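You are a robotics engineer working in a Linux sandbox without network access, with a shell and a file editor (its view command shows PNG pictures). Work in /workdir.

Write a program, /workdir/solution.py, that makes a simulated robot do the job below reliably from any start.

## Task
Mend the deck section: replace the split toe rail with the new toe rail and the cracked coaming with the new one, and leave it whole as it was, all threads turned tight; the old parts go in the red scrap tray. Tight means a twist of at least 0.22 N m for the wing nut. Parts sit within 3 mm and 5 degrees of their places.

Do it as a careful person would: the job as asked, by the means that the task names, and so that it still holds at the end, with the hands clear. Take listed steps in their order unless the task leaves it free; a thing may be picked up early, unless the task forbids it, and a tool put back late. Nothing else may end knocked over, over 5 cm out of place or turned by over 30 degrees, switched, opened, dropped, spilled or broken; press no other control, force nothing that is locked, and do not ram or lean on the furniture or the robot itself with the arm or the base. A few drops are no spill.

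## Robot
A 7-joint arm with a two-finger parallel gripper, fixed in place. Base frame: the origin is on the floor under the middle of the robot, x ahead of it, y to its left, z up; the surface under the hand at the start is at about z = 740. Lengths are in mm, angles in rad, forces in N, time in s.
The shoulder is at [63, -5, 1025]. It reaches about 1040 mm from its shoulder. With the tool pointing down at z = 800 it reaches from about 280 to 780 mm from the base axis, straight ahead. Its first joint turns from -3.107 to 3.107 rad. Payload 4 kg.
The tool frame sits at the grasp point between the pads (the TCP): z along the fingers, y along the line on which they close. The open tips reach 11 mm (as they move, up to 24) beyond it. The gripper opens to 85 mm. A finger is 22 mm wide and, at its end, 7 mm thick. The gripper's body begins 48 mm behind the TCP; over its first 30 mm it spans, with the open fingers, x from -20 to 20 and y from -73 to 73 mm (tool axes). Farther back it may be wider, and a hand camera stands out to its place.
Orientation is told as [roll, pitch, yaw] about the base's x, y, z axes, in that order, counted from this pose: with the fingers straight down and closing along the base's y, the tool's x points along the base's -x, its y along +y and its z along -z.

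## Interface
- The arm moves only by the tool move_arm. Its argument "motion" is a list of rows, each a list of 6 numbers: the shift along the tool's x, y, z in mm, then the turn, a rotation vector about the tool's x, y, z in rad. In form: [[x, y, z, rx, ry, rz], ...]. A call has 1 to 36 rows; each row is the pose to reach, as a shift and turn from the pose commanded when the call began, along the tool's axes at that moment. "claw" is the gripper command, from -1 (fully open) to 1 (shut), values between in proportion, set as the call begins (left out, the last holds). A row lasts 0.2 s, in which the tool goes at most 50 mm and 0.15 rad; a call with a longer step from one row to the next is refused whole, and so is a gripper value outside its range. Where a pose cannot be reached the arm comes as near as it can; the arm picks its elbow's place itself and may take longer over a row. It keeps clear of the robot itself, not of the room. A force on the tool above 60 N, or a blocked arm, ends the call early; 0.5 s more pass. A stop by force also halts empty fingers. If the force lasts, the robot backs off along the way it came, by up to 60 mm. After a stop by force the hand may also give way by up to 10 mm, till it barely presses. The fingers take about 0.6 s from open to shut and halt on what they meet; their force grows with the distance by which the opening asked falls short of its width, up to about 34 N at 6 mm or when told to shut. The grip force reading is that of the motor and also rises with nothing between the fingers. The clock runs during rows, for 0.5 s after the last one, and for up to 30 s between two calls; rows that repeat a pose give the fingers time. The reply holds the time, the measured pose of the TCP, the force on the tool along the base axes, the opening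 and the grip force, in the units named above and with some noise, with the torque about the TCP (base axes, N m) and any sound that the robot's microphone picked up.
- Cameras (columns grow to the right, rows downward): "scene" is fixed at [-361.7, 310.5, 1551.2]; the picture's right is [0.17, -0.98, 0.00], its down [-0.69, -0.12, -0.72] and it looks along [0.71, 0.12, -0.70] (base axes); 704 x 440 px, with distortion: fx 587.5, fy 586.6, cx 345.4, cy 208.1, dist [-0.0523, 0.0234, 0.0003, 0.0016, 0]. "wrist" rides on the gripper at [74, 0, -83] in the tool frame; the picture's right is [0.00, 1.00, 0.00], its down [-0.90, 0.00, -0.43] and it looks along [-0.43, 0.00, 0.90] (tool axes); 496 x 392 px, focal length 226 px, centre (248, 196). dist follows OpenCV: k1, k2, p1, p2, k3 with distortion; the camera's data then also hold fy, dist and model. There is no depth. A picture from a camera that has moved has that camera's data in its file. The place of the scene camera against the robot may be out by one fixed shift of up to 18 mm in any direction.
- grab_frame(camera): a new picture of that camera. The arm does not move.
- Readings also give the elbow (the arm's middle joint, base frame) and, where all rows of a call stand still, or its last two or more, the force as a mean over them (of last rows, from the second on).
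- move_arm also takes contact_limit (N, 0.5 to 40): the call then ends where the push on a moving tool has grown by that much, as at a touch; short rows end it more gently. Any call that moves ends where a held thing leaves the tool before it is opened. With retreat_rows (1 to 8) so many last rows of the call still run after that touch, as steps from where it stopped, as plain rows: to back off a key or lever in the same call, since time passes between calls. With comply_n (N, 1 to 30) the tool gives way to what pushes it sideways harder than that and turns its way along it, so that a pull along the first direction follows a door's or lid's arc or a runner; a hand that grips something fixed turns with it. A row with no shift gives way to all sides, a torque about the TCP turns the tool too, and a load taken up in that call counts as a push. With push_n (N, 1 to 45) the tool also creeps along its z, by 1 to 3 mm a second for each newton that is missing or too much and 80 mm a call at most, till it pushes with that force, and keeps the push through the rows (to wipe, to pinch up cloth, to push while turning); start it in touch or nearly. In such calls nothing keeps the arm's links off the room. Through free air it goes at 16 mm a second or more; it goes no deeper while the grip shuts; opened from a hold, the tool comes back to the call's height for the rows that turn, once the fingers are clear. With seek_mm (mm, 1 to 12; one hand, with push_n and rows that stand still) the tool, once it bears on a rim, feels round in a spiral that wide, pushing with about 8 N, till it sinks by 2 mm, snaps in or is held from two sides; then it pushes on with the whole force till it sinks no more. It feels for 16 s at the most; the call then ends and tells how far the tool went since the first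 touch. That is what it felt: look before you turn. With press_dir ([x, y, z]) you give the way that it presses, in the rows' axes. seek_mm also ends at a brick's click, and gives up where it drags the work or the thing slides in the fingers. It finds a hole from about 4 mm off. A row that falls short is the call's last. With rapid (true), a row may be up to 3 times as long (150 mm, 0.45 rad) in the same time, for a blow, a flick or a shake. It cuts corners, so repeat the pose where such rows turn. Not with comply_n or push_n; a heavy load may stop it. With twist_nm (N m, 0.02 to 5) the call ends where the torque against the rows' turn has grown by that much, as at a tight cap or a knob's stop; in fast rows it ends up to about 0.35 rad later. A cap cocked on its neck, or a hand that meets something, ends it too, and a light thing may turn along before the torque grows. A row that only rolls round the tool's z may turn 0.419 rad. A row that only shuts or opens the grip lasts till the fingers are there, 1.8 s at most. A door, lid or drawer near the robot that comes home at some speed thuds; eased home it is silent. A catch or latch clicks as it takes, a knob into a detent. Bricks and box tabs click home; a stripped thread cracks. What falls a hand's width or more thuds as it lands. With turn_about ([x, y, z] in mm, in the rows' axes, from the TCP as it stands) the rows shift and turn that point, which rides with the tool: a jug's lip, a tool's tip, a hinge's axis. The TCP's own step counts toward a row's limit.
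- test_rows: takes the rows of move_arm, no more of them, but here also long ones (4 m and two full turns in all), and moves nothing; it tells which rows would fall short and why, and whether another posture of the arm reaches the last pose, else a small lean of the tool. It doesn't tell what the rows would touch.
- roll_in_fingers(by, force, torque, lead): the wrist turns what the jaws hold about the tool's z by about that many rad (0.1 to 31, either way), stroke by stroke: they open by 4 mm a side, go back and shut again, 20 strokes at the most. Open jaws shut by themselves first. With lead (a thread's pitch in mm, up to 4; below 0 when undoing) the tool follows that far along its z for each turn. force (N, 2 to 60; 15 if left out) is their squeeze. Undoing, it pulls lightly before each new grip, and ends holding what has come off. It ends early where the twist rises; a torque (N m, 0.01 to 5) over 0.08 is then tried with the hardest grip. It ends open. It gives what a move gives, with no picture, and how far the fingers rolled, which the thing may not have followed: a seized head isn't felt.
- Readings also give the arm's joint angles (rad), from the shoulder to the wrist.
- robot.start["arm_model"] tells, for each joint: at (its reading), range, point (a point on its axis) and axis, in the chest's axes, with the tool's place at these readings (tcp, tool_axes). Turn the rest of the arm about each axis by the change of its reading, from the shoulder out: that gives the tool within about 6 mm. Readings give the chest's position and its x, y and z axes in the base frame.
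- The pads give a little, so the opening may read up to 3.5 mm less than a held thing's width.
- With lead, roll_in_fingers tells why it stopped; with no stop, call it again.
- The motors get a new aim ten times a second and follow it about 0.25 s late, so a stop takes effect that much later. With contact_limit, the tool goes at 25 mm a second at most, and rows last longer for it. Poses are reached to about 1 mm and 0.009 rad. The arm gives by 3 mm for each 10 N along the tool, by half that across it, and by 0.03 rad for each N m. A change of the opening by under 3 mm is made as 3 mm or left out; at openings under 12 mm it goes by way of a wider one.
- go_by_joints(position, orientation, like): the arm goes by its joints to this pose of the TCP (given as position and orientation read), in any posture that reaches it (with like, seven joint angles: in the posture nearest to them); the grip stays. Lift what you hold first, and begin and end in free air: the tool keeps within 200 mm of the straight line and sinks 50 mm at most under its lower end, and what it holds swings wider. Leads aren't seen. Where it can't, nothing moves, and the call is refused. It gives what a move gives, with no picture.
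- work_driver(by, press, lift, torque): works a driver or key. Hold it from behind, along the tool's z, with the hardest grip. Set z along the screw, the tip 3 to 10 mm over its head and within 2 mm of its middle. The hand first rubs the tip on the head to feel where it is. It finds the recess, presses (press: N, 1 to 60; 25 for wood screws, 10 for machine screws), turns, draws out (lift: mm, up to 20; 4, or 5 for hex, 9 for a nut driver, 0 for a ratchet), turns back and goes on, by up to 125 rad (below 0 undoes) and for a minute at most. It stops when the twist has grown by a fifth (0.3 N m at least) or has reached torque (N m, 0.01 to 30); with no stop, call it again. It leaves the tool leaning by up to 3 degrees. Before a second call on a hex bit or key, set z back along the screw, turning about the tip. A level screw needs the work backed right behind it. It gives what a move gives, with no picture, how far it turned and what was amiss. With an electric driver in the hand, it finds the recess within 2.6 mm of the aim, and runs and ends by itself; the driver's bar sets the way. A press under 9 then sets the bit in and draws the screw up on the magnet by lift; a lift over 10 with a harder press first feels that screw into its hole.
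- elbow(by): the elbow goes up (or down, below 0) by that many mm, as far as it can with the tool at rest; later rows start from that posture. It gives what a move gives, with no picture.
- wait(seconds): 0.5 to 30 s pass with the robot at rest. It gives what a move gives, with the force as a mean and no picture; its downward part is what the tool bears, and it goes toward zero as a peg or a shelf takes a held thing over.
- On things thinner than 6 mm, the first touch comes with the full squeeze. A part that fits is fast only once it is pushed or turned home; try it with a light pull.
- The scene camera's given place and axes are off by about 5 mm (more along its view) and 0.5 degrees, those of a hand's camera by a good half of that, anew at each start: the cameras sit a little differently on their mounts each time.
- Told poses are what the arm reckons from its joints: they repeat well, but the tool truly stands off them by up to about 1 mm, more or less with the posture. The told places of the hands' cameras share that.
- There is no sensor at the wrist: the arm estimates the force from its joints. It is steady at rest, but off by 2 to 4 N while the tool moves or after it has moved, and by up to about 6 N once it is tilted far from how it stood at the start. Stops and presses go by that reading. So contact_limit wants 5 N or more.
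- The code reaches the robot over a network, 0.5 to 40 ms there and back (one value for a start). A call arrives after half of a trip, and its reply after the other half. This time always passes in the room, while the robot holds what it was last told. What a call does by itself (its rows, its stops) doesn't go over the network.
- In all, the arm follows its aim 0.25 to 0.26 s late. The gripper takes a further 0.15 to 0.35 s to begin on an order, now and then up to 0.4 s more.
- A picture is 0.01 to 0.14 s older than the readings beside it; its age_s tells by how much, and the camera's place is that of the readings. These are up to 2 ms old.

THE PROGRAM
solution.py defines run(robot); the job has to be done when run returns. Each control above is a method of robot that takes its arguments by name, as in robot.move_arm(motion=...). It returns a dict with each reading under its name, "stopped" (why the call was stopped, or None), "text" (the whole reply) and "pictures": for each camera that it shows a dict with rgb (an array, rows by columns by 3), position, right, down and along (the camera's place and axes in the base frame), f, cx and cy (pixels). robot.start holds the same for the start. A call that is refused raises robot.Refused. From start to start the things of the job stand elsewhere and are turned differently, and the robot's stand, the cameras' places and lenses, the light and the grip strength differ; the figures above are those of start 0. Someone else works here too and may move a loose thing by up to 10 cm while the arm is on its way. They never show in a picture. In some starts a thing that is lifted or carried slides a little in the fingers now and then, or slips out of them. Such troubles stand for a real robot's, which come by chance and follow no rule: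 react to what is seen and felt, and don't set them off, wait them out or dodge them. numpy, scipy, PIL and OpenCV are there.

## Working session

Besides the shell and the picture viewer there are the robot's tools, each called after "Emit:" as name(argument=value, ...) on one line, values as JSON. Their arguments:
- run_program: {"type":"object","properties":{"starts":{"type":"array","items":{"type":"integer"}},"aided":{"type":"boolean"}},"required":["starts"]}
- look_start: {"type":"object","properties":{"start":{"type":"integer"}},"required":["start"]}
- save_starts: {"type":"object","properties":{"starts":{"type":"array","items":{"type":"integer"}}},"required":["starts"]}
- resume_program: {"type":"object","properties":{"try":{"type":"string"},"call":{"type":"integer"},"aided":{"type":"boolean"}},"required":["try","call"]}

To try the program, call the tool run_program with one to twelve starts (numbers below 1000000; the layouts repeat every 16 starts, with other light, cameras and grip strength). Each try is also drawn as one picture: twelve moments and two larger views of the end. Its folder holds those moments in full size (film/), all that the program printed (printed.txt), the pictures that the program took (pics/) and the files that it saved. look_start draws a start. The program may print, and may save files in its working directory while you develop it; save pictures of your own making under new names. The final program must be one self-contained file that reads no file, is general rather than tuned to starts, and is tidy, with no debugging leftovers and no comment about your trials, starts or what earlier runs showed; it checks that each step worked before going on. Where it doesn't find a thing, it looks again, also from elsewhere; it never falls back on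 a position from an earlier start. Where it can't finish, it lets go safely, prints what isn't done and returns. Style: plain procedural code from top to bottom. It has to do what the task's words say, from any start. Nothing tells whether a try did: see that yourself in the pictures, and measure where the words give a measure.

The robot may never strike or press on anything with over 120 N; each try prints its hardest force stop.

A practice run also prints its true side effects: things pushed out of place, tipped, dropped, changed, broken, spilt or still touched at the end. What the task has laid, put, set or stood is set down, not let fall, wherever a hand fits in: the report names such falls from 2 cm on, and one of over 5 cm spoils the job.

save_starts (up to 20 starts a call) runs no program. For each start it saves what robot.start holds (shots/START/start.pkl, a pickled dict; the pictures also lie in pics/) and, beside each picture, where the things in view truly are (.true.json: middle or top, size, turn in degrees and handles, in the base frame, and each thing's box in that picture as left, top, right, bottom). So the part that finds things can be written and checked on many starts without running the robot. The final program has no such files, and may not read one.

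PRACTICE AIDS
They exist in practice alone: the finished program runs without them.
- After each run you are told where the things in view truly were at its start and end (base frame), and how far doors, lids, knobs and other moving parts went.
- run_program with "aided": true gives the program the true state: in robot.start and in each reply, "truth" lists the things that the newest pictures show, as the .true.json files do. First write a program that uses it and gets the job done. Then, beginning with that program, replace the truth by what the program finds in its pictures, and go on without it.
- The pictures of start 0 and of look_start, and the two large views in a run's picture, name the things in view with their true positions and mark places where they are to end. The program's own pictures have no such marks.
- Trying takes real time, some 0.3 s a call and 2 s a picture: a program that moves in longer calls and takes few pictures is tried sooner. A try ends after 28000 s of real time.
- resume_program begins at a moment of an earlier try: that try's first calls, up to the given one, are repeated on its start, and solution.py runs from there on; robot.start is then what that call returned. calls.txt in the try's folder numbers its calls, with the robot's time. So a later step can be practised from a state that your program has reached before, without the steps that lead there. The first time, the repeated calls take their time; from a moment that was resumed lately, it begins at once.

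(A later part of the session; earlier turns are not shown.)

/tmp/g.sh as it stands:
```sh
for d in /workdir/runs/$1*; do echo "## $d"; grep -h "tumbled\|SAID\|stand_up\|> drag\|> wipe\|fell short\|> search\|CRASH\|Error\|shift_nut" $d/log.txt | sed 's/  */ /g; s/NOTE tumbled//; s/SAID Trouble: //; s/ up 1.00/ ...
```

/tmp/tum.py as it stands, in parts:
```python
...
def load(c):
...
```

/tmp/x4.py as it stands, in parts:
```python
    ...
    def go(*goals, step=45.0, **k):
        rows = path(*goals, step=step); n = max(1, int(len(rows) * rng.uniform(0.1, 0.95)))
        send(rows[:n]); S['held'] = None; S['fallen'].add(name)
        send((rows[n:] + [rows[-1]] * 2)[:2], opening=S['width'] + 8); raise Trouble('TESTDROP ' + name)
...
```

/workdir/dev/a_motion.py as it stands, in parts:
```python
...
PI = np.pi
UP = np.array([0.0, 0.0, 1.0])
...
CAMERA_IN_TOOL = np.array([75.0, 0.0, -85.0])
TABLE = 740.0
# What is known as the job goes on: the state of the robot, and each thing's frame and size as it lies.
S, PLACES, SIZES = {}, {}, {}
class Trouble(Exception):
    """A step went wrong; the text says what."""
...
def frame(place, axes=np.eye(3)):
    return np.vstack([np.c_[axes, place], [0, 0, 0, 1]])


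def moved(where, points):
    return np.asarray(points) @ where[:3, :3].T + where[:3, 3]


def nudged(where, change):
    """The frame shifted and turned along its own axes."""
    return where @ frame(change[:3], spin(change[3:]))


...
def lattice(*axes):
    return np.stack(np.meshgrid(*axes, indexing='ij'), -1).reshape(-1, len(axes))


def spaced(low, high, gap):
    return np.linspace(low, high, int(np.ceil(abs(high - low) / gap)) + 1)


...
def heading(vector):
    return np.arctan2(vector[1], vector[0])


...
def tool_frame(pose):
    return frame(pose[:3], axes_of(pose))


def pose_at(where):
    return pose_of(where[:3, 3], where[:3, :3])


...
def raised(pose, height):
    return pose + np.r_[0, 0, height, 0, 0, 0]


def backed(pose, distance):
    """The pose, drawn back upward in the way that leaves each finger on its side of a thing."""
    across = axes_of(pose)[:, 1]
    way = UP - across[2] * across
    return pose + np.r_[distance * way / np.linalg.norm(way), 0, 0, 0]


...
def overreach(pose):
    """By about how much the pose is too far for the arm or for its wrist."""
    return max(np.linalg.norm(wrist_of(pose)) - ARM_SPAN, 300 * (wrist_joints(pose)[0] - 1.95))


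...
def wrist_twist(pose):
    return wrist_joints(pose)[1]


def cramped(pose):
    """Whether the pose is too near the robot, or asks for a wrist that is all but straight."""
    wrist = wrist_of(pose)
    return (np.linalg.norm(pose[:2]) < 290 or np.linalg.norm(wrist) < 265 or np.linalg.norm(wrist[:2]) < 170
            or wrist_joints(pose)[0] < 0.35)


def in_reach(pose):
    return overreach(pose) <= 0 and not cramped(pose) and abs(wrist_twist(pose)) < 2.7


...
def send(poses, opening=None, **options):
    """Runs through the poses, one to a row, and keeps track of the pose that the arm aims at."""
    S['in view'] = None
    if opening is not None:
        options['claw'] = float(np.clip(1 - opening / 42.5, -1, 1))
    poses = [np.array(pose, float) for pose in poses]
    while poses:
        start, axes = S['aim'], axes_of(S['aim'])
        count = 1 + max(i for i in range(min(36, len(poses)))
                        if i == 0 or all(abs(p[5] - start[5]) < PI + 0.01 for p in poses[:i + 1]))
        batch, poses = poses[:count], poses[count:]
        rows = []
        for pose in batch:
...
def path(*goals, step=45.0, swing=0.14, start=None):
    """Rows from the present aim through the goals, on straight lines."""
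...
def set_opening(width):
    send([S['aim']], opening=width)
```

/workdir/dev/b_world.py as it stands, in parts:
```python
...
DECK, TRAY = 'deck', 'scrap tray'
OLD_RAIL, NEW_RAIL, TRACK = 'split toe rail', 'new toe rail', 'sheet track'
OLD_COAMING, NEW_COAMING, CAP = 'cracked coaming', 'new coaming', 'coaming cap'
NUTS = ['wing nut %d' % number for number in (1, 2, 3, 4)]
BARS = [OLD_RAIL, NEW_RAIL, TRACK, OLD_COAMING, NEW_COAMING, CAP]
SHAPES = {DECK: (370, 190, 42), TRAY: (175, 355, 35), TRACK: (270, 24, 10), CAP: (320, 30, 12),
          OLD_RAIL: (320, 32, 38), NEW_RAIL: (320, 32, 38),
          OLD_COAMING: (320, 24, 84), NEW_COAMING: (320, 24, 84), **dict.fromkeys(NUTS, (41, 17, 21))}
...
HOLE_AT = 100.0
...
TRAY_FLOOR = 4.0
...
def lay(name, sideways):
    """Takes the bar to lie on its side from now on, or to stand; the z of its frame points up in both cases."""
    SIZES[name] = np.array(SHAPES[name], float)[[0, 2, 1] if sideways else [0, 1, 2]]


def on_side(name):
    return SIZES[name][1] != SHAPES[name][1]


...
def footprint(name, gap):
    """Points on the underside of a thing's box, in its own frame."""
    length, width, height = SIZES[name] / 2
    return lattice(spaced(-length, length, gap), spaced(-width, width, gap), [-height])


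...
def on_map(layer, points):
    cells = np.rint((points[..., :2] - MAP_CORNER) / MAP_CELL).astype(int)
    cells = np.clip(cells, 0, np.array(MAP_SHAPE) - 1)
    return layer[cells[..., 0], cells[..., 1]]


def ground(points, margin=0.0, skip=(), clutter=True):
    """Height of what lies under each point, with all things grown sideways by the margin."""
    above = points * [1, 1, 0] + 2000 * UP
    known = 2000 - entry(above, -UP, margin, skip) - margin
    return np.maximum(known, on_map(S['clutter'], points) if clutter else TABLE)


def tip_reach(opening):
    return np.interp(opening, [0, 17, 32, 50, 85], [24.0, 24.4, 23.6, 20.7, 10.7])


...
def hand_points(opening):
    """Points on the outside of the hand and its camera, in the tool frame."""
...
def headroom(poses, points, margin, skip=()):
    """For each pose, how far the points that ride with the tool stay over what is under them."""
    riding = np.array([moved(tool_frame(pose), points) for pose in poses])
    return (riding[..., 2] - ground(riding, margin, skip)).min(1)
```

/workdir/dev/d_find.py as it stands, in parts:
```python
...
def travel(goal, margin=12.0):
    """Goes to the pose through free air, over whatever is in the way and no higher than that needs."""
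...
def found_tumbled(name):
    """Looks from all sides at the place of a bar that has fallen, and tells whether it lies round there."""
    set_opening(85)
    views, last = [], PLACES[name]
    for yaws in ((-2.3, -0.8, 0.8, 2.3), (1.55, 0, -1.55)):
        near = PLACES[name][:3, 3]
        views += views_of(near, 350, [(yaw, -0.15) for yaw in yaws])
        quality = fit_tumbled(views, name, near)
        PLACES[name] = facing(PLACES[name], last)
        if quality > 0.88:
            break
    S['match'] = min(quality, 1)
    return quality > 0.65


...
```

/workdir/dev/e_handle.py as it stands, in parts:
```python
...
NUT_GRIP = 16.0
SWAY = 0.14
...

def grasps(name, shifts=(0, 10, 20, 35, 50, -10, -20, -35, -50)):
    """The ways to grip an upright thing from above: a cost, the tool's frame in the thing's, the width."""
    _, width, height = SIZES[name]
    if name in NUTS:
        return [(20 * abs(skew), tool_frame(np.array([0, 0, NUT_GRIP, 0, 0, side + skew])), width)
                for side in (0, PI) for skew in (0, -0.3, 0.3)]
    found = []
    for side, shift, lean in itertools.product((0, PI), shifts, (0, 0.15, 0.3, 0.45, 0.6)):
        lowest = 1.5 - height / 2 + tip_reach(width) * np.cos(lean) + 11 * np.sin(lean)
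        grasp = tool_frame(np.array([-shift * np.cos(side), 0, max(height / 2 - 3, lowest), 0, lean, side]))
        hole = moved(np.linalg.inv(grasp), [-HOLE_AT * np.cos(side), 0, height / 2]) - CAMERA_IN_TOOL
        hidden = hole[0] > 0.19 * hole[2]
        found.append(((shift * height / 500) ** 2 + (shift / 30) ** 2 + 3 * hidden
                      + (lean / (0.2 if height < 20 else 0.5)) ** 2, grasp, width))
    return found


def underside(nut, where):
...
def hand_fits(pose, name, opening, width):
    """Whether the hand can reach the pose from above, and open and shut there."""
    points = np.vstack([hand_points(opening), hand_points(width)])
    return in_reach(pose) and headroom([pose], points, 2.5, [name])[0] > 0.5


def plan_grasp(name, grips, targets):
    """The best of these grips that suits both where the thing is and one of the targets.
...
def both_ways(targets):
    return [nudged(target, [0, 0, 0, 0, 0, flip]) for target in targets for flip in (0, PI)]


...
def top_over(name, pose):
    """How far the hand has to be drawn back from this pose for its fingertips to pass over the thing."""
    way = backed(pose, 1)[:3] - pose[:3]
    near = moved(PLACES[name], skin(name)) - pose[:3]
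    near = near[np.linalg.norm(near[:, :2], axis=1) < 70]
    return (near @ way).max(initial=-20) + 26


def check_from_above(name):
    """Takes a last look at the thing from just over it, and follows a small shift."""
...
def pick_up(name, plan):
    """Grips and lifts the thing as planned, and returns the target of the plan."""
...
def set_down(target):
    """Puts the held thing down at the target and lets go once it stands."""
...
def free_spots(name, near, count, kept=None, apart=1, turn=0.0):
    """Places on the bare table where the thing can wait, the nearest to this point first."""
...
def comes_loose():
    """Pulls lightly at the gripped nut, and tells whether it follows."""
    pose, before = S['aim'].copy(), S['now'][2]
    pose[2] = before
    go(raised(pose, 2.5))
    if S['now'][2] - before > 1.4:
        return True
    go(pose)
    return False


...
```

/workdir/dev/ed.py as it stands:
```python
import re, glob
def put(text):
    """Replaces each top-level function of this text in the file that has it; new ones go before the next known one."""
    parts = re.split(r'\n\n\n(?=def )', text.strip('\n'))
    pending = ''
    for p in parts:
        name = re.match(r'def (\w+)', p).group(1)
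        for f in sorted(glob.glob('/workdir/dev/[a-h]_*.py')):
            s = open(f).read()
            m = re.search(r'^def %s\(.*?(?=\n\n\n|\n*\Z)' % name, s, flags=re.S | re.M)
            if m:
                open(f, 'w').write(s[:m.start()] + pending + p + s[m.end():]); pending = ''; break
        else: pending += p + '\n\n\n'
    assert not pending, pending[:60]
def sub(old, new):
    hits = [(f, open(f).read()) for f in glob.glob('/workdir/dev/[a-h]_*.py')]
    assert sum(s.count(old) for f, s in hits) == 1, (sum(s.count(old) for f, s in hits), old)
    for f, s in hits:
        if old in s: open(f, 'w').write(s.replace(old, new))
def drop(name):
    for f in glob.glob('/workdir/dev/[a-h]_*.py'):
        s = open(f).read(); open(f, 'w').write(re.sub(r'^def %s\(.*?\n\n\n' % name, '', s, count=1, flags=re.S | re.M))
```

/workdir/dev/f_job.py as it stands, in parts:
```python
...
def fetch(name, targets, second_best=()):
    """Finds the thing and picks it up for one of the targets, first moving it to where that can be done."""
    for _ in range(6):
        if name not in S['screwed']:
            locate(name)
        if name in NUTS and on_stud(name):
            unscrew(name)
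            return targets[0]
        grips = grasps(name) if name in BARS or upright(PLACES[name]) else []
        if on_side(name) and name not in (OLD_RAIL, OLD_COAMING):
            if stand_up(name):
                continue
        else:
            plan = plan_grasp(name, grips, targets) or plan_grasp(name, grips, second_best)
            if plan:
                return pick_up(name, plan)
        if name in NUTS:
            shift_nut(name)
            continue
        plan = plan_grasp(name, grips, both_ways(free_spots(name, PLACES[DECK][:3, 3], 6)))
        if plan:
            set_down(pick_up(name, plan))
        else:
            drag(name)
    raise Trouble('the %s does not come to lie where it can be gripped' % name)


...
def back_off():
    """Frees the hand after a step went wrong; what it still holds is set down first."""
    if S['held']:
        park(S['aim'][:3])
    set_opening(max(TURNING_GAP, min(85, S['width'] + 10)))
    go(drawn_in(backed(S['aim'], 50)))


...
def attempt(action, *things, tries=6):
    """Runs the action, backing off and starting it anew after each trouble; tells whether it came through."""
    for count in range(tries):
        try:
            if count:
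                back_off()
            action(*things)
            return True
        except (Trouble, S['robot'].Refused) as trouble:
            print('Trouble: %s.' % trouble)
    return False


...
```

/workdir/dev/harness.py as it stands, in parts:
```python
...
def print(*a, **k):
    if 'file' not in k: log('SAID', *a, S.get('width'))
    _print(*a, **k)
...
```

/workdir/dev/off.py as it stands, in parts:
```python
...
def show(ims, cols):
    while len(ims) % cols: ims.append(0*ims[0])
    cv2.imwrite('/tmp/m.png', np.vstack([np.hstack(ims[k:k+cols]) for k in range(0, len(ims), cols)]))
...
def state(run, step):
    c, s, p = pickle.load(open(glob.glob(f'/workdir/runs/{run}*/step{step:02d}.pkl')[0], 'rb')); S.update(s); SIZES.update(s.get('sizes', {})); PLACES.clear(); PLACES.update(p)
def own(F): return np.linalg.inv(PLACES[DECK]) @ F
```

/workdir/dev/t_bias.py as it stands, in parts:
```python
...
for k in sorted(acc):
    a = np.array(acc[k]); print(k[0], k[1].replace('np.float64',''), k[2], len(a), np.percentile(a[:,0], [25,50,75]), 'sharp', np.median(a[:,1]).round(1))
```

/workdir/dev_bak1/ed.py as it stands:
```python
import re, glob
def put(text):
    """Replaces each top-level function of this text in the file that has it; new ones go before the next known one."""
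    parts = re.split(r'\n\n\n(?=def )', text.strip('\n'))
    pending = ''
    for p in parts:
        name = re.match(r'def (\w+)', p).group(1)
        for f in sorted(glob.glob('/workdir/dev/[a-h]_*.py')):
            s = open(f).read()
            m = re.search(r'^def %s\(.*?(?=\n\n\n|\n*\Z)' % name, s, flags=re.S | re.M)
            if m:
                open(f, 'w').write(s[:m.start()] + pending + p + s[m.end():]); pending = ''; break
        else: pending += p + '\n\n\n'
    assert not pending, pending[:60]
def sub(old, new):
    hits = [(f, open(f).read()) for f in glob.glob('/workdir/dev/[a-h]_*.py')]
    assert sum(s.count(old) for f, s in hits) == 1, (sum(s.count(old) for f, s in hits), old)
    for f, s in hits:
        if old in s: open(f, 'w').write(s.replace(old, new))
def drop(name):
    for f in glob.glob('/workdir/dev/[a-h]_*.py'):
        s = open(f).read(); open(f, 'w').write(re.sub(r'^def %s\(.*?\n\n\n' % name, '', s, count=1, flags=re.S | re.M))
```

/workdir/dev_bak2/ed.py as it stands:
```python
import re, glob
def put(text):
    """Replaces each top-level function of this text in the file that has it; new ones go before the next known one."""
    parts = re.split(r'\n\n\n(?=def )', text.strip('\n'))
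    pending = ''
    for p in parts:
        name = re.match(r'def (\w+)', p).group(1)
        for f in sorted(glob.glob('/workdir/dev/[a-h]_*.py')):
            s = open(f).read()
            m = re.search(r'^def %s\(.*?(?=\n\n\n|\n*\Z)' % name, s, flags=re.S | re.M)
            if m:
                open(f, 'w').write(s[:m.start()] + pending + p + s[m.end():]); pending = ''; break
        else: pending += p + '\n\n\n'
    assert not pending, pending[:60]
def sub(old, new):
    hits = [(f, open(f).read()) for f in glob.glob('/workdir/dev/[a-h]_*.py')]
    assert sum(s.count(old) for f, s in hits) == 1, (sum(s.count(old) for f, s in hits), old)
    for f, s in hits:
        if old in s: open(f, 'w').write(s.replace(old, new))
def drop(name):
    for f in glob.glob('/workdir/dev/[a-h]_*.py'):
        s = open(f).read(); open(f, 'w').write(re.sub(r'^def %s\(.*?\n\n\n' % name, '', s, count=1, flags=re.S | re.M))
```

```bash
cd /workdir && sh /tmp/g.sh 035 12
```

```text
## /workdir/runs/035_start35
267 the sheet track slipped out of the fingers. 0.0
282  sheet track 4 Q 1.05 side False at [ 19.1 147.3 -16. ] yaw 179 err [ 0.6 -0.1 0. ] 0.3 tilt 0 3s
391 the wing nut 2 slipped out of the fingers. 0.0
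403 > search wing nut 2
407 > shift_nut wing nut 2
432 the wing nut 2 slipped out of the fingers. 0.0
444 > search wing nut 2
451 > shift_nut wing nut 2
936 SAID The deck section is mended. 50.4
## /workdir/runs/035_start48
259 the sheet track is not where it seemed to be. 48.4
264 > drag sheet track
264 > wipe sheet track
284  sheet track 4 Q 0.94 side False at [ 28. -145.9 -16. ] yaw 180 err [ 0.9 -0.4 0. ] 0.0 tilt 0 3s
853 SAID The deck section is mended. 49.7
## /workdir/runs/035_start49
165 the wing nut 2 slipped out of the fingers. 0.0
176 > search wing nut 2
686 > search wing nut 3
689 > shift_nut wing nut 3
860 SAID The deck section is mended. 50.5
## /workdir/runs/035_start50
830 SAID The deck section is mended. 50.4
## /workdir/runs/035_start51
236 the new toe rail is not where it seemed to be. 56.4
665 the coaming cap slipped out of the fingers. 0.0
682  coaming cap 4 Q 0.99 side False at [ -0.5 149.9 -15. ] yaw -1 err [-0.2 0.1 0. ] -0.2 tilt 0 2s
862 SAID The deck section is mended. 50.4
## /workdir/runs/035_start52
825 SAID The deck section is mended. 50.3
## /workdir/runs/035_start53
825 SAID The deck section is mended. 49.7
## /workdir/runs/035_start54
821 SAID The deck section is mended. 50.4
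## /workdir/runs/035_start55
358 the wing nut 2 slipped out of the fingers. 0.0
369 > search wing nut 2
373 > shift_nut wing nut 2
854 SAID The deck section is mended. 49.5
## /workdir/runs/035_start56
359 > search wing nut 2
831 SAID The deck section is mended. 50.4
## /workdir/runs/035_start57
827 SAID The deck section is mended. 50.4
## /workdir/runs/035_start58
472 the wing nut 3 does not turn. 0.0
838 SAID The deck section is mended. 49.7
```

```bash
cd /workdir && python - <<'E'
import pickle, numpy as np
np.set_printoptions(precision=2, suppress=True, linewidth=200)
A=pickle.load(open('runs/035_start58/arm.pkl','rb'))
for a in A:
    if 455<=a[0]<=498: print(a[0], a[1][:4], a[3] and np.array(a[3]), a[4] and round(a[4][2],2), a[7], a[8])
E
```

```text
455 move [478.7 409.4 909.8] 2.35 [0.3, 0.9, 1.5] 16.1
456 move [478.7 408.3 910.1] -0.78 [-4.9, -2.6, -1.8] 16.1
457 move [478.9 408.3 910.2] -0.78 [-0.3, 0.8, -1.8] 49.7
458 move [479.  409.8 911.1] 2.35 [0.7, -0.2, -2.4] 49.7
459 move [478.7 409.5 910.4] 2.35 [0.3, -0.2, -1.7] 16.1
460 move [478.8 408.3 910.7] -0.78 [-5.2, -2.0, -2.6] 16.1
461 move [478.8 408.3 910.7] -0.78 [-4.9, -1.5, -5.3] 16.1
462 move [478.8 408.3 910.7] -0.78 [-5.4, -2.1, -1.2] 16.1
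463 move [479.  408.3 910.8] -0.78 [-0.2, 0.4, -1.2] 49.7
464 move [479.1 409.5 911.1] 2.35 [1.3, 0.2, 1.0] 49.7
465 move [478.9 409.3 910.9] 2.35 [0.0, 0.6, 0.9] 16.1
466 move [479.3 408.8 913.2] -0.78 [-3.0, -1.1, 2.4] 16.1
467 move [479.4 408.6 914.2] -0.78 [-2.9, -1.1, -1.7] 16.1
468 move [479.3 408.6 914.2] -0.78 [-3.4, -1.6, 0.9] 16.1
469 move [479.5 408.4 914.4] -0.79 [0.6, 1.7, -0.3] 49.7
470 move [478.6 409.5 911.5] 2.35 [0.6, 0.4, 1.3] 49.7
471 move [478.2 409.7 911.2] 2.35 [0.1, -0.7, 1.1] 15.1
472 move [474.9 426.7 916.8] -0.9 [3.0, 2.2, -0.1] 0.0
473 move [473.4 427.1 917.9] -0.91 [2.3, 1.4, 2.3] 52.5
474 move [472.  425.5 966.5] -0.91 [0.1, 0.1, -2.3] 50.4
475 move [472.4 425.4 966. ] -0.91 [0.0, -0.1, -1.9] 50.4
476 elbo [472.5 425.8 966.5] -0.91 [0.7, -0.9, 0.2] 50.4
477 move [477.  408.6 941.2] 2.35 [0.3, -0.5, 0.2] 50.4
478 move [477.1 409.3 911.5] 2.35 [0.1, 0.8, 1.3] 50.4
479 move [478.1 410.2 911.8] 2.35 [1.5, 1.7, 1.4] 14.8
480 move [477.6 409.8 912.3] 2.35 [1.9, 1.7, -0.2] 14.8
481 move [477.7 409.7 911.9] 2.35 [1.3, 2.7, 0.3] 14.8
482 move [479.3 408.1 912.4] -0.78 [3.4, -2.3, -1.2] 14.8
483 move [478.9 408.2 913.6] -0.78 [3.0, -1.8, -1.9] 14.8
484 move [479.1 408.1 912.8] -0.79 [2.4, -2.7, -0.1] 14.8
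485 move [478.3 409.1 911.9] -0.79 [1.8, 0.0, -1.0] 49.9
486 move [478.  409.  912.7] 2.35 [0.8, -1.7, -1.4] 49.9
487 move [477.7 409.5 911.8] 2.35 [1.3, 0.9, -1.0] 14.8
488 move [478.2 408.6 911.7] -2.36 [-1.3, -0.5, 0.1] 14.8
489 move [479.1 408.3 913.1] -0.79 [2.5, -1.9, -0.7] 14.8
490 move [478.7 408.5 913.8] -0.79 [3.7, -3.0, -2.2] 14.8
491 move [478.8 408.7 913.5] -0.79 [3.5, -3.7, -1.0] 14.8
492 move [477.7 408.6 912.8] -0.79 [1.3, 0.8, 0.1] 49.9
493 move [478.2 409.  912. ] 2.35 [0.2, 0.5, -1.6] 49.9
494 move [478.5 409.1 912.3] 2.35 [1.3, 0.6, -0.7] 14.8
495 move [478.6 408.9 912.5] -2.35 [2.4, -0.5, -0.7] 14.8
496 move [478.3 408.6 912.8] -0.79 [0.7, 0.1, -1.1] 14.8
497 move [478.4 408.4 915.7] -0.79 [-0.4, -0.5, -2.2] 14.8
498 move [477.6 408.8 935.2] -0.79 [1.6, 0.7, -0.6] 14.8
```

```bash
cd /workdir && cat > /tmp/pulls.py <<'E'
import pickle, numpy as np, glob, re, sys
np.set_printoptions(precision=1, suppress=True, linewidth=200)
fix, loose, seq = [], [], []
for d in sorted(glob.glob('runs/%s*' % sys.argv[1])):
    A=[a for a in pickle.load(open(d+'/arm.pkl','rb')) if a[3]]
    for i in range(2,len(A)-2):
        p,q,r,s=A[i-1],A[i],A[i+1],A[i+2]
        # q = end of a turn with the nut gripped, r = pull
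        if 12<q[8]<19 and 12<p[8]<19 and 12<r[8]<19 and abs(q[4][2]-p[4][2])>1 and abs(r[4][2]-q[4][2])<0.05 and np.linalg.norm(np.subtract(p[3],q[3]))<5 and np.linalg.norm(np.subtract(r[3],q[3]))<6:
            rise=r[3][2]-q[3][2]
            (loose if s[3][2]-r[3][2]>10 else fix).append((round(rise,1), round(q[3][2]-p[3][2],1), d[-2:], r[0], q[8]))
print(len(fix), sorted(fix)[-14:]); print(np.percentile([f[0] for f in fix],[0,10,50,90]))
print(len(loose), sorted(loose)[:10], sorted(loose)[-2:])
print('turn rise', sorted(fix+loose,key=lambda f:f[1])[-10:])
E
python /tmp/pulls.py 035
```

```text
178 [(0.1, 1.4, '55', 575, 14.5), (0.1, 1.6, '48', 79, 14.4), (0.1, 1.7, '55', 80, 14.9), (0.2, -0.2, '52', 347, 14.4), (0.2, -0.1, '54', 732, 14.4), (0.2, 0.3, '49', 841, 14.8), (0.2, 1.3, '58', 410, 14.3), (0.4, 0.5, '51', 379, 15.6), (0.7, 1.4, '58', 490, 14.8), (1.0, 2.3, '58', 467, 16.1), (1.1, 0.4, '57', 480, 14.0), (1.2, 0.5, '58', 483, 14.8), (1.3, 1.0, '53', 476, 14.8), (1.4, 1.2, '50', 553, 14.9)]
[-0.1  0.   0.   0.1]
48 [(1.5, 0.7, '58', 567, 16.1), (1.5, 0.9, '54', 479, 14.8), (1.5, 1.5, '57', 163, 14.4), (1.6, 1.1, '51', 94, 14.8), (1.6, 1.1, '57', 93, 14.4), (1.6, 1.5, '52', 163, 14.8), (1.6, 1.6, '48', 161, 14.8), (1.7, -0.7, '57', 486, 13.6), (1.7, 0.4, '54', 549, 14.8), (1.7, 1.0, '53', 161, 14.8)] [(3.0, 0.8, '48', 91, 14.4), (3.2, 0.6, '50', 95, 14.4)]
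turn rise [(1.6, 1.5, '52', 163, 14.8), (1.5, 1.5, '57', 163, 14.4), (0.1, 1.6, '48', 79, 14.4), (1.6, 1.6, '48', 161, 14.8), (0.1, 1.7, '55', 80, 14.9), (2.3, 1.7, '56', 91, 14.4), (2.6, 1.8, '55', 587, 14.9), (1.9, 1.9, '53', 552, 14.8), (2.1, 2.1, '56', 490, 14.8), (1.0, 2.3, '58', 467, 16.1)]
```

```bash
cd /workdir && python - <<'E'
import sys; sys.path.insert(0,'dev')
from ed import *
sub("""    go(raised(pose, 2.5))
    if S['now'][2] - before > 1.4:""","""    go(raised(pose, 3.2))
    if S['now'][2] - before > 1.0:""")
E
for d in runs/*; do [ -f $d/log.txt ] && grep -h "slipped out\|tipped in the" $d/log.txt | sed "s|^.*SAID||; s/Trouble: //; s/[0-9.]*$//; s/nut [0-9]/nut/" | sed "s|^|$(basename $d) |"; done | grep -v nut | cut -c1-70 | awk '{printf "%s; ", $0} END {print ""}' | sed 's/ the / /g; s/slipped out of fingers\./slip/g; s/tipped in fingers\./tip/g; s/  */ /g'; ls runs | wc -l; cat /tmp/x4.py; cat dev/off.py
```

```text
016_start0 214 376 TROUBLE set_down sheet track slipped out ; 019_start0 547 978 TROUBLE pick_up coaming cap slipped out o; 021_start10 189 0 TROUBLE pick_up sheet track tipped in th; 021_start11 552 0 TROUBLE pick_up coaming cap tipped in th; 026_start1 cracked coaming slip ; 026_start10 coaming cap slip ; 026_start10 cracked coaming slip ; 026_start14 sheet track tip ; 026_start14 sheet track tip ; 026_start14 sheet track tip ; 026_start14 sheet track slip ; 026_start14 sheet track tip ; 026_start14 sheet track tip ; 026_start14 sheet track slip ; 026_start8 sheet track tip ; 026_start8 sheet track tip ; 026_start8 sheet track tip ; 026_start8 sheet track tip ; 026_start8 sheet track tip ; 026_start8 sheet track tip ; 026_start8 sheet track tip ; 027_start20 coaming cap slip ; 031_start39 new toe rail tip ; 031_start39 new toe rail slip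 ; 031_start39 new toe rail tip ; 031_start47 new toe rail slip ; 032_start39 new toe rail slip ; 035_start35 sheet track slip ; 035_start51 coaming cap slip ; 
112

_carry_to = carry_to
def carry_to(target):
    global go
    name = S['held']
    key = (name, DEV.get('step'))
    if name not in DROPS or key in DEV.setdefault('done', set()): return _carry_to(target)
    DEV['done'].add(key)
    rng = np.random.default_rng(int(abs(PLACES[TRAY][0,3]*1000)) + DEV['step'])
    _go = go
    def go(*goals, step=45.0, **k):
        rows = path(*goals, step=step); n = max(1, int(len(rows) * rng.uniform(0.1, 0.95)))
        send(rows[:n]); S['held'] = None; S['fallen'].add(name)
        send((rows[n:] + [rows[-1]] * 2)[:2], opening=S['width'] + 8); raise Trouble('TESTDROP ' + name)
    try: return _carry_to(target)
    finally: go = _go
DROPS = [TRACK, OLD_RAIL, NEW_RAIL]
_steps = steps
def steps():
    for s in list(_steps())[:6]: yield s
import pickle, time, sys, glob
for f in sorted(glob.glob('/workdir/dev/[a-h]_*.py')): exec(open(f).read())
SIZES.update({name: np.array(shape, float) for name, shape in SHAPES.items()})
np.set_printoptions(precision=2, suppress=True, linewidth=200)
def views(run): return {v['call']: v for v in pickle.load(open((glob.glob(f'/workdir/runs/{run}/views.pkl') or glob.glob(f'/workdir/runs/{run}*/views.pkl'))[0], 'rb'))}
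def restore(v):
    PLACES.clear(); PLACES.update(v['places']); S['mount'] = v['mount']; S['held'] = v['held']; SIZES.update(v.get('sizes', {})); S.setdefault('clutter', np.full(MAP_SHAPE, TABLE)); S.setdefault('table', np.ones(MAP_SHAPE, np.uint8))
    if v['tint'] is not None: S['table tint'] = v['tint']
    return make_view(v['pic'], v['width'])
def draw(v, view, names, z=2):
    im = cv2.resize(np.ascontiguousarray(v['pic']['rgb'][..., ::-1]), None, fx=z, fy=z, interpolation=cv2.INTER_CUBIC)
    for n in names:
        P = moved(PLACES[n], np.vstack(nut_pieces()) if n in NUTS else outline(n)[:, :3])
        if n not in NUTS: P = P[in_sight(view, P)]
        for x, y in (project(view, P) if len(P) else []): cv2.circle(im, (int(round(z*x+z/2-.5)), int(round(z*y+z/2-.5))), 1, (0,255,0), -1)
    cv2.putText(im, str(v['call']), (4,14), 0, .5, (0,255,255), 1)
    return im
def show(ims, cols):
    while len(ims) % cols: ims.append(0*ims[0])
    cv2.imwrite('/tmp/m.png', np.vstack([np.hstack(ims[k:k+cols]) for k in range(0, len(ims), cols)]))
def true_frame(v, name):
    key = 'wing nut' if name in NUTS else 'red scrap tray' if name == TRAY else name
    t = min([t for t in v['truth'] if t['name'] == key and 'centre' in t], key=lambda t: np.linalg.norm(PLACES[name][:3,3] - t['centre']))
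    return frame(t['centre'], turned(np.radians(t['yaw'])))
def state(run, step):
    c, s, p = pickle.load(open(glob.glob(f'/workdir/runs/{run}*/step{step:02d}.pkl')[0], 'rb')); S.update(s); SIZES.update(s.get('sizes', {})); PLACES.clear(); PLACES.update(p)
def own(F): return np.linalg.inv(PLACES[DECK]) @ F
```

```bash
cd /workdir && rm -rf dev_bak3 && cp -r dev dev_bak3 && python - <<'E'
import sys; sys.path.insert(0,'dev')
from ed import *
put('''
def straddling(name, pose):
    """Poses that get the jaws round a thing that all but fills them: one finger goes down first and shoves it on."""
    def ways(side):
        tip = frame([0, -side * FULL_OPENING / 2, tip_reach(FULL_OPENING)])
        return [pose_at(nudged(tool_frame(pose) @ tip, [0, side * across, -high, -side * roll, 0, 0])
                        @ np.linalg.inv(tip))
                for across, high, roll in ((-6, 25, 0.2), (-6, 3, 0.2), (3, 3, 0.2), (9, 3, 0), (11, 0, 0))]

    return max(ways(1), ways(-1), key=lambda poses: headroom(poses, hand_points(FULL_OPENING), 4, [name]).min())


def grip(name, grasp, width, opening):
    """Comes down round the thing and shuts the fingers on it."""
    set_opening(opening)
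    pose = pose_at(PLACES[name] @ grasp)
    clear = top_over(name, pose) + 14
    travel(backed(pose, clear), 8)
    check_from_above(name)
    pose = pose_at(PLACES[name] @ grasp)
    go(backed(pose, clear - 6))
    if width > FULL_OPENING - 5:
        *way, pose = straddling(name, pose)
        go(*way[:1])
        come = send(path(*way, pose, step=3, swing=0.03), contact_limit=15)
        PLACES[name] = tool_frame(pose) @ np.linalg.inv(grasp)
    else:
        come = go(pose, step=5, contact_limit=12)
    if not come and np.linalg.norm((S['now'] - pose)[:3]) > 2.5:
        S['fallen'] |= {name} & set(BARS)
        raise Trouble('the fingers struck something at the %s' % name)
    set_opening(0)
    if not (6 < S['width'] < width + 4 if name in NUTS else abs(S['width'] - width + 0.5) < 2.5):
        S['fallen'] |= {name} & set(BARS)
        raise Trouble('the fingers did not close on the %s' % name)
    offset = np.linalg.inv(tool_frame(pose)) @ tool_frame(S['now'])
    S['rested'][name] = PLACES[name]
    S.update(held=name, opening=opening, grasp=grasp @ frame(offset[:3, 3] * [1, 0, 1]), sway=SWAY)


def tipping_spots(name):
    """Frames in which a bar that lies on its side is tipped so far that it settles on its foot when let go."""
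    _, width, height = SIZES[name]
    spots = both_ways([spot for turn in np.arange(6) * PI / 6
                       for spot in free_spots(name, PLACES[name][:3, 3], 10, apart=5, turn=turn)])
    roll = np.arctan2(width, height) + 0.2
    rise = (width * np.sin(roll) + height * np.cos(roll) - height) / 2 + 5
    return [nudged(spot, [0, 0, rise, side * roll, 0, 0]) for spot in spots for side in (-1, 1)]


def leaning_spots(name, slope=0.9):
    """Frames in which a flat bar leans on the tray or the deck, and the hand can take it by its upper edge."""
    _, width, height = SIZES[name]
    spots = []
    for along, support, side in itertools.product((0, 30, -30, 60, -60), (TRAY, DECK), range(4)):
        out, tall = SIZES[support][1 - side % 2] / 2, SIZES[support][2]
        foot = nudged(nudged(PLACES[support], [0, 0, 0, 0, 0, side * PI / 2]),
                      [along, out + tall / np.tan(slope), -tall / 2, -slope, 0, 0])
        spot = nudged(foot, [0, -width / 2, height / 2, 0, 0, 0])
        edge, points = nudged(spot, [0, 3 - width / 2, 0, PI / 2, 0, 0]), moved(spot, footprint(name, 8))
        poses = [pose_at(edge @ tool_frame(np.array([0, 0, 0, 0, lean, yaw]))) for lean in (0, 0.3) for yaw in (0, PI)]
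        if ((points[:, 2] + 1 > ground(points, 8, [name, support])).all()
                and (points[:, 2] + 3 > ground(points, 0, [name])).all() and on_map(S['bare'], points).min() > 10
                and any(in_reach(raised(pose, 60)) and hand_fits(pose, name, height + 18, height) for pose in poses)):
            spots.append(spot)
    return both_ways(spots)


def stand_up(name):
    """Tips a bar that lies on its side toward its foot; tells whether there was a way."""
    _, width, height = SIZES[name]
    shallow = frame((tip_reach(width) + 3 - 0.375 * height) * UP)
    grips = [(cost, shallow @ grasp, width) for cost, grasp, _ in grasps(name, (0, 20, -20)) if cost < 5]
    plan = plan_grasp(name, grips, leaning_spots(name) if width > 3 * height else tipping_spots(name))
    if plan:
        target = pick_up(name, plan)
        S['opening'] = width + 5
        set_down(target)
        S['fallen'].add(name)
    return bool(plan)


def tray_spots(name):
    """Places in the tray where the part can stand."""
    length, width, height = SHAPES[name]
    feet, spots = lattice(spaced(-length / 2, length / 2, 10), spaced(-width / 2, width / 2, 10), [0]), []
    for across in (36, -36, 46, -46, 20, -20, 0, 60, -60):
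        spot = nudged(PLACES[TRAY], [across, 0, TRAY_FLOOR + (height - SIZES[TRAY][2]) / 2, 0, 0, PI / 2])
        if ground(moved(spot, feet), 6, [name]).max() < TABLE + TRAY_FLOOR + 1:
            spots.append(spot)
    return both_ways(sorted(spots[:2], key=lambda spot: np.linalg.norm(spot[:2, 3] - PLACES[DECK][:2, 3]))
                     + spots[2:])
''')
sub("TABLE = 740.0\n","FULL_OPENING = 85.0\nTABLE = 740.0\n")
sub("if on_side(name) and name not in (OLD_RAIL, OLD_COAMING):","if on_side(name) and name != OLD_RAIL:")
sub("    set_opening(85)\n","    set_opening(FULL_OPENING)\n")
sub("min(85, S['width'] + 10)","S['width'] + 10")
sub("np.clip(1 - opening / 42.5, -1, 1)","np.clip(1 - 2 * opening / FULL_OPENING, -1, 1)")
E
cat > /tmp/t1.py <<'E'
exec(open('/workdir/dev/off.py').read())
for st in (35,48,49,50,51,52,53,54,55,56,57,58):
    state('035_start%d'%st, 12); name=NEW_COAMING
    lay(name,1); PLACES[name]=frame(PLACES[name][:3,3]*[1,1,0]+752*UP, PLACES[name][:3,:3])
    t=time.time(); L=leaning_spots(name)
    _, width, height = SIZES[name]
    shallow = frame((tip_reach(width) + 3 - 0.375 * height) * UP)
    grips = [(cost, shallow @ grasp, width) for cost, grasp, _ in grasps(name, (0, 20, -20)) if cost < 5]
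    plan = plan_grasp(name, grips, L)
    print(st, own(PLACES[name])[:2,3].round(), own(PLACES[TRAY])[:2,3].round(), len(L), [tuple(int(x) for x in own(l)[:2,3]) for l in L[:8:2]], plan and (own(plan[3])[:3,3].round(), plan[2], pose_at(plan[3]@plan[0])[3:]), round(time.time()-t,1))
print(np.array(straddling(name, pose_at(PLACES[name]@grips[0][1]))), pose_at(PLACES[name]@grips[0][1]))
E
python /tmp/t1.py
```

```text
35 [-446.   13.] [315.  37.] 0 [] None 0.2
48 [-353.   99.] [317.  38.] 0 [] None 0.2
49 [-380.  144.] [315.  37.] 0 [] None 0.2
50 [-414.   15.] [315.  36.] 0 [] None 0.2
51 [-444.   12.] [316.  37.] 0 [] None 0.2
52 [-355.  160.] [316.  37.] 0 [] None 0.1
53 [-406.   58.] [316.  36.] 0 [] None 0.2
54 [-390.  156.] [316.  37.] 0 [] None 0.1
55 [-429.   -2.] [313.  37.] 0 [] None 0.3
56 [-380.  114.] [315.  36.] 0 [] None 0.1
57 [-339.   60.] [315.  36.] 0 [] None 0.2
58 [-368.   91.] [316.  39.] 0 [] None 0.1
[[181.52 761.03 799.22   0.2    0.     0.94]
 [181.52 761.03 777.22   0.2    0.     0.94]
 [174.24 766.32 777.22   0.2    0.     0.94]
 [166.98 771.6  768.99   0.     0.     0.94]
 [165.36 772.77 765.99   0.     0.     0.94]] [174.26 766.3  765.99   0.     0.     0.94]
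```

```bash
cd /workdir && cat > /tmp/t2.py <<'E'
exec(open('/workdir/dev/off.py').read())
for st in (35,48,50):
    state('035_start%d'%st, 12); name=NEW_COAMING; slope=.9
    lay(name,1); PLACES[name]=frame(PLACES[name][:3,3]*[1,1,0]+752*UP, PLACES[name][:3,:3])
    _, width, height = SIZES[name]; print(st, PLACES[DECK][:2,3], PLACES[TRAY][:3,3], own(PLACES[OLD_RAIL])[:2,3], own(PLACES[OLD_COAMING])[:2,3])
    for along, support, side in itertools.product((0,), (TRAY, DECK), range(4)):
        out, tall = SIZES[support][1 - side % 2] / 2, SIZES[support][2]
        foot = nudged(nudged(PLACES[support], [0, 0, 0, 0, 0, side * PI / 2]), [along, out + tall / np.tan(slope), -tall / 2, -slope, 0, 0])
        spot = nudged(foot, [0, -width / 2, height / 2, 0, 0, 0])
        edge, points = nudged(spot, [0, 3 - width / 2, 0, PI / 2, 0, 0]), moved(spot, footprint(name, 8))
        poses = [pose_at(edge @ tool_frame(np.array([0, 0, 0, 0, lean, yaw]))) for lean in (0,) for yaw in (0, PI)]
        p1 = [pose_at(spot @ tool_frame(np.array([0,0,14,0,0,yaw]))) for yaw in (0,PI)]
        print(' ', support[:4], own(spot)[:2,3].round(), 'gr %.0f %.0f bare %.0f'%((points[:, 2] - ground(points, 8, [name, support])).min(), (points[:, 2] - ground(points, 0, [name])).min(), on_map(S['bare'], points).min()),
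          '2:', [(int(overreach(p)), int(cramped(p)), round(wrist_twist(p),1), int(headroom([p], hand_points(42), 2.5, [name])[0])) for p in poses], '1:', [(int(overreach(p)), int(cramped(p)), round(wrist_twist(p),1), int(headroom([p], hand_points(93), 2.5, [name])[0])) for p in p1])
E
python /tmp/t2.py | sed 's/np.float64//g; s/[(),]//g'
```

```text
35 [441.24 299.9 ] [689.82 103.26 757.5 ] [278.96  36.16] [350.93  37.23]
  scra [ 315. -152.] gr -40 -28 bare 14 2: [-65 0 -1.0 15 -65 0 2.1 16] 1: [-321 0 1.3 0 -321 0 4.5 0]
  scra [413.  37.] gr 0 0 bare 20 2: [-150 0 -0.2 -33 -150 0 -3.4 -33] 1: [164 0 0.8 0 164 0 -2.4 0]
  scra [314. 225.] gr -40 -28 bare 0 2: [-111 0 2.9 16 -111 0 -0.3 15] 1: [302 0 2.1 0 302 0 -1.0 0]
  scra [216.  37.] gr 0 0 bare 38 2: [-13 0 -2.4 -11 -13 0 0.8 -11] 1: [-208 0 -4.0 -42 -208 0 -0.9 -42]
  deck [  0. 112.] gr -12 -4 bare 143 2: [-346 1 4.5 -32 -346 1 1.4 -32] 1: [140 0 1.7 -164 140 0 -1.5 -164]
  deck [-202.   -0.] gr -21 -21 bare 26 2: [-240 0 3.9 -6 -240 0 0.8 -6] 1: [-101 0 2.2 0 -101 0 -1.0 0]
  deck [  -0. -112.] gr -57 -45 bare 56 2: [-125 0 -1.5 -35 -125 0 1.6 -35] 1: [-591 1 2.0 0 -591 1 5.1 0]
  deck [202.  -0.] gr -14 0 bare 26 2: [-243 0 -0.7 -6 -243 0 -3.8 -6] 1: [-23 0 0.9 -33 -23 0 -2.3 -33]
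48 [335.   405.88] [586.21 208.23 757.5 ] [278.07  38.25] [353.32  39.04]
  scra [ 321. -151.] gr -40 -28 bare 0 2: [-134 0 -1.3 15 -134 0 1.9 16] 1: [-478 1 1.9 0 -478 1 5.0 0]
  scra [416.  40.] gr 0 0 bare 31 2: [-199 0 -0.5 -33 -199 0 -3.7 -33] 1: [62 0 0.7 0 62 0 -2.5 0]
  scra [314. 226.] gr -40 -28 bare 0 2: [-187 1 3.1 16 -187 1 -0.0 15] 1: [258 0 1.9 0 258 0 -1.2 0]
  scra [219.  36.] gr 0 0 bare 32 2: [-102 0 -2.3 -11 -102 0 0.8 -11] 1: [-198 0 -4.1 -42 -198 0 -0.9 -42]
  deck [ -0. 112.] gr -12 -4 bare 118 2: [-339 1 -1.3 -32 -339 1 -4.4 -32] 1: [138 0 1.4 -164 138 0 -1.7 -164]
  deck [-202.    0.] gr -21 -21 bare 22 2: [-239 0 3.8 -6 -239 0 0.7 -6] 1: [30 0 2.4 0 30 0 -0.7 0]
  deck [   0. -112.] gr -57 -45 bare 56 2: [-122 0 -1.7 -35 -122 0 1.5 -35] 1: [-573 1 -5.2 0 -573 1 -2.1 0]
  deck [202.   0.] gr -14 0 bare 26 2: [-233 0 -0.8 -6 -233 0 -4.0 -6] 1: [-123 0 1.0 -35 -123 0 -2.2 -35]
50 [441.32 370.2 ] [689.35 173.22 757.5 ] [279.05  37.27] [350.55  36.38]
  scra [ 315. -152.] gr -40 -28 bare 17 2: [-49 0 -1.1 15 -49 0 2.0 16] 1: [-379 1 1.5 0 -379 1 4.6 0]
  scra [413.  36.] gr 0 0 bare 31 2: [-124 0 -0.2 -33 -124 0 -3.4 -33] 1: [154 0 0.7 0 154 0 -2.5 0]
  scra [315. 225.] gr -40 -28 bare 0 2: [-99 0 2.7 16 -99 0 -0.5 15] 1: [333 0 2.0 -271 333 0 -1.1 -271]
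  scra [216.  36.] gr 0 0 bare 34 2: [-8 0 -2.5 -11 -8 0 0.7 -11] 1: [-158 0 -3.9 -42 -158 0 -0.8 -42]
  deck [ -0. 112.] gr -12 -4 bare 142 2: [-300 1 4.7 -32 -300 1 1.5 -32] 1: [169 0 1.6 -164 169 0 -1.6 -164]
  deck [-202.    0.] gr -21 -21 bare 26 2: [-195 0 3.8 -6 -195 0 0.6 -6] 1: [-31 0 2.4 -1 -31 0 -0.8 -1]
  deck [  -0. -112.] gr -57 -45 bare 56 2: [-82 0 -1.6 -35 -82 0 1.6 -35] 1: [-556 1 1.6 0 -556 1 4.7 0]
  deck [202.   0.] gr -14 0 bare 26 2: [-195 0 -0.6 -6 -195 0 -3.8 -6] 1: [-21 0 0.8 -33 -21 0 -2.4 -33]
```

View /workdir/start0/pics/000_scene.png

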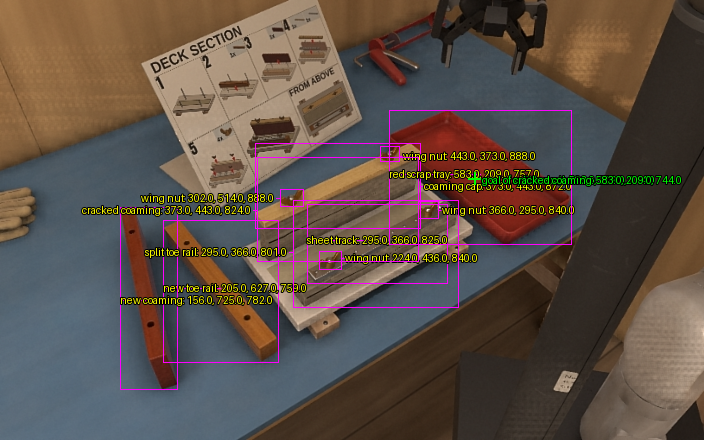

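```bash
cd /workdir && python - <<'E'
import sys; sys.path.insert(0,'dev')
from ed import *
put('''
def grasps(name, shifts=(0, 10, 20, 35, 50, -10, -20, -35, -50)):
    """The ways to grip an upright thing from above: a cost, the tool's frame in the thing's, the width."""
    _, width, height = SIZES[name]
    if name in NUTS:
        return [(20 * abs(skew), tool_frame(np.array([0, 0, NUT_GRIP, 0, 0, side + skew])), width)
                for side in (0, PI) for skew in (0, -0.3, 0.3)]
    found, rises = [], (0, 13) if height > 80 else (0,)
    for rise, side, shift, lean in itertools.product(rises, (0, PI), shifts, (0, 0.15, 0.3, 0.45, 0.6)):
        lowest = 1.5 - height / 2 + tip_reach(width) * np.cos(lean) + 11 * np.sin(lean)
        grasp = tool_frame(np.array([-shift * np.cos(side), 0, max(height / 2 - 3, lowest) + rise, 0, lean, side]))
        hole = moved(np.linalg.inv(grasp), [-HOLE_AT * np.cos(side), 0, height / 2]) - CAMERA_IN_TOOL
        hidden = hole[0] > 0.19 * hole[2]
        found.append(((shift * height / 500) ** 2 + (shift / 30) ** 2 + 3 * hidden + rise
                      + (lean / (0.2 if height < 20 else 0.5)) ** 2, grasp, width))
    return found
''')
sub("edge, points = nudged(spot, [0, 3 - width / 2, 0, PI / 2, 0, 0])","edge, points = nudged(spot, [0, -10 - width / 2, 0, PI / 2, 0, 0])")
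sub("hand_fits(pose, name, height + 18, height)","hand_fits(pose, name, height + 16, height)")
sub("(0, 30, -30, 60, -60), (TRAY, DECK)","(0, 10, -10, 30, -30, 60, -60), (TRAY, DECK)")
E
cat > /tmp/t3.py <<'E'
exec(open('/workdir/dev/off.py').read())
for st in (35,48,49,50,51,52,53,54,55,56,57,58):
  out=[]
  for step,name in ((11,OLD_COAMING),(12,NEW_COAMING)):
    state('035_start%d'%st, step)
    if step==11: out+= [own(PLACES[n])[:2,3].round() for n in (NUTS[2],NUTS[3],CAP,NEW_COAMING)]
    if len(sys.argv)>1: PLACES.pop(NUTS[3])
    lay(name,1); PLACES[name]=frame(PLACES[NEW_COAMING][:3,3]*[1,1,0]+752*UP, PLACES[NEW_COAMING][:3,:3]) if step==12 else PLACES[DECK]@frame([0,-230,-9])
    L=leaning_spots(name)
    _, width, height = SIZES[name]
    shallow = frame((tip_reach(width) + 3 - 0.375 * height) * UP)
    grips = [(cost, shallow @ grasp, width) for cost, grasp, _ in grasps(name, (0, 20, -20)) if cost < 5]
    ok=sorted({tuple(int(x) for x in own(l)[:2,3].round(-2)) for l in L if any(in_reach(raised(pose_at(l@g),70)) and hand_fits(pose_at(l@g),name,93,84) for _,g,_ in grips)})
    out+=['|',len(L),ok]
  print(st,*out)
E
python /tmp/t3.py 1
```

```text
35 [-150.  208.] [-210.  136.] [ -0. 149.] [-446.   13.] | 34 [] | 0 []
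48 [100. 208.] [-210.  136.] [ -0. 149.] [-353.   99.] | 16 [] | 0 []
49 [100. 214.] [-200.  142.] [ -2. 148.] [-380.  144.] | 48 [] | 0 []
50 [-200.  142.] [-250.  -20.] [ -0. 149.] [-414.   15.] | 30 [] | 0 []
51 [-210.  136.] [-140.  208.] [ -1. 148.] [-444.   12.] | 34 [] | 0 []
52 [450.   4.] [-250.  -26.] [   0. -151.] [-355.  160.] | 12 [] | 0 []
53 [  50. -146.] [-230.  130.] [  1. 148.] [-406.   58.] | 30 [] | 0 []
54 [-210.  136.] [-250.  -20.] [  0. 149.] [-390.  156.] | 30 [] | 0 []
55 [-200.  142.] [-250.  -20.] [ -0. 147.] [-429.   -2.] | 28 [] | 0 []
56 [-200.  142.] [-250.  -20.] [  1. 148.] [-380.  114.] | 30 [] | 0 []
57 [-198. -138.] [-270. -134.] [  -0. -151.] [-339.   60.] | 8 [] | 0 []
58 [450.  52.] [-250.  -86.] [   0. -151.] [-368.   91.] | 6 [] | 0 []
```

```bash
cd /workdir && cat > /tmp/t4.py <<'E'
exec(open('/workdir/dev/off.py').read())
ims=[]
for st in (35,48,49,50,51,52,53,54,55,56,57,58):
    state('035_start%d'%st, 12)
    P=moved(PLACES[DECK], lattice(np.arange(300,-300,-3.),np.arange(-620,620,3.),[0])[:,[1,0,2]]).reshape(200,-1,3)
    im=np.zeros(P.shape,np.uint8); im[on_map(S['bare'],P)>0]=(200,120,60); im[on_map(S['clutter'],P)>TABLE]=(90,90,90); im[ground(P,0,clutter=False)>TABLE]=(60,200,200)
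    im[(on_map(S['table'],P)==0)&(im[...,0]==200)]=(255,255,255)
    b=moved(np.linalg.inv(PLACES[DECK]),[0,0,0]); cv2.putText(im,'%d yaw %.0f base %.0f %.0f'%(st,np.degrees(heading(PLACES[DECK][:,0])),b[0],b[1]),(4,195),0,.45,(0,255,255),1)
    ims.append(im)
show(ims,3)
E
python /tmp/t4.py
```

```text
(no output)
```

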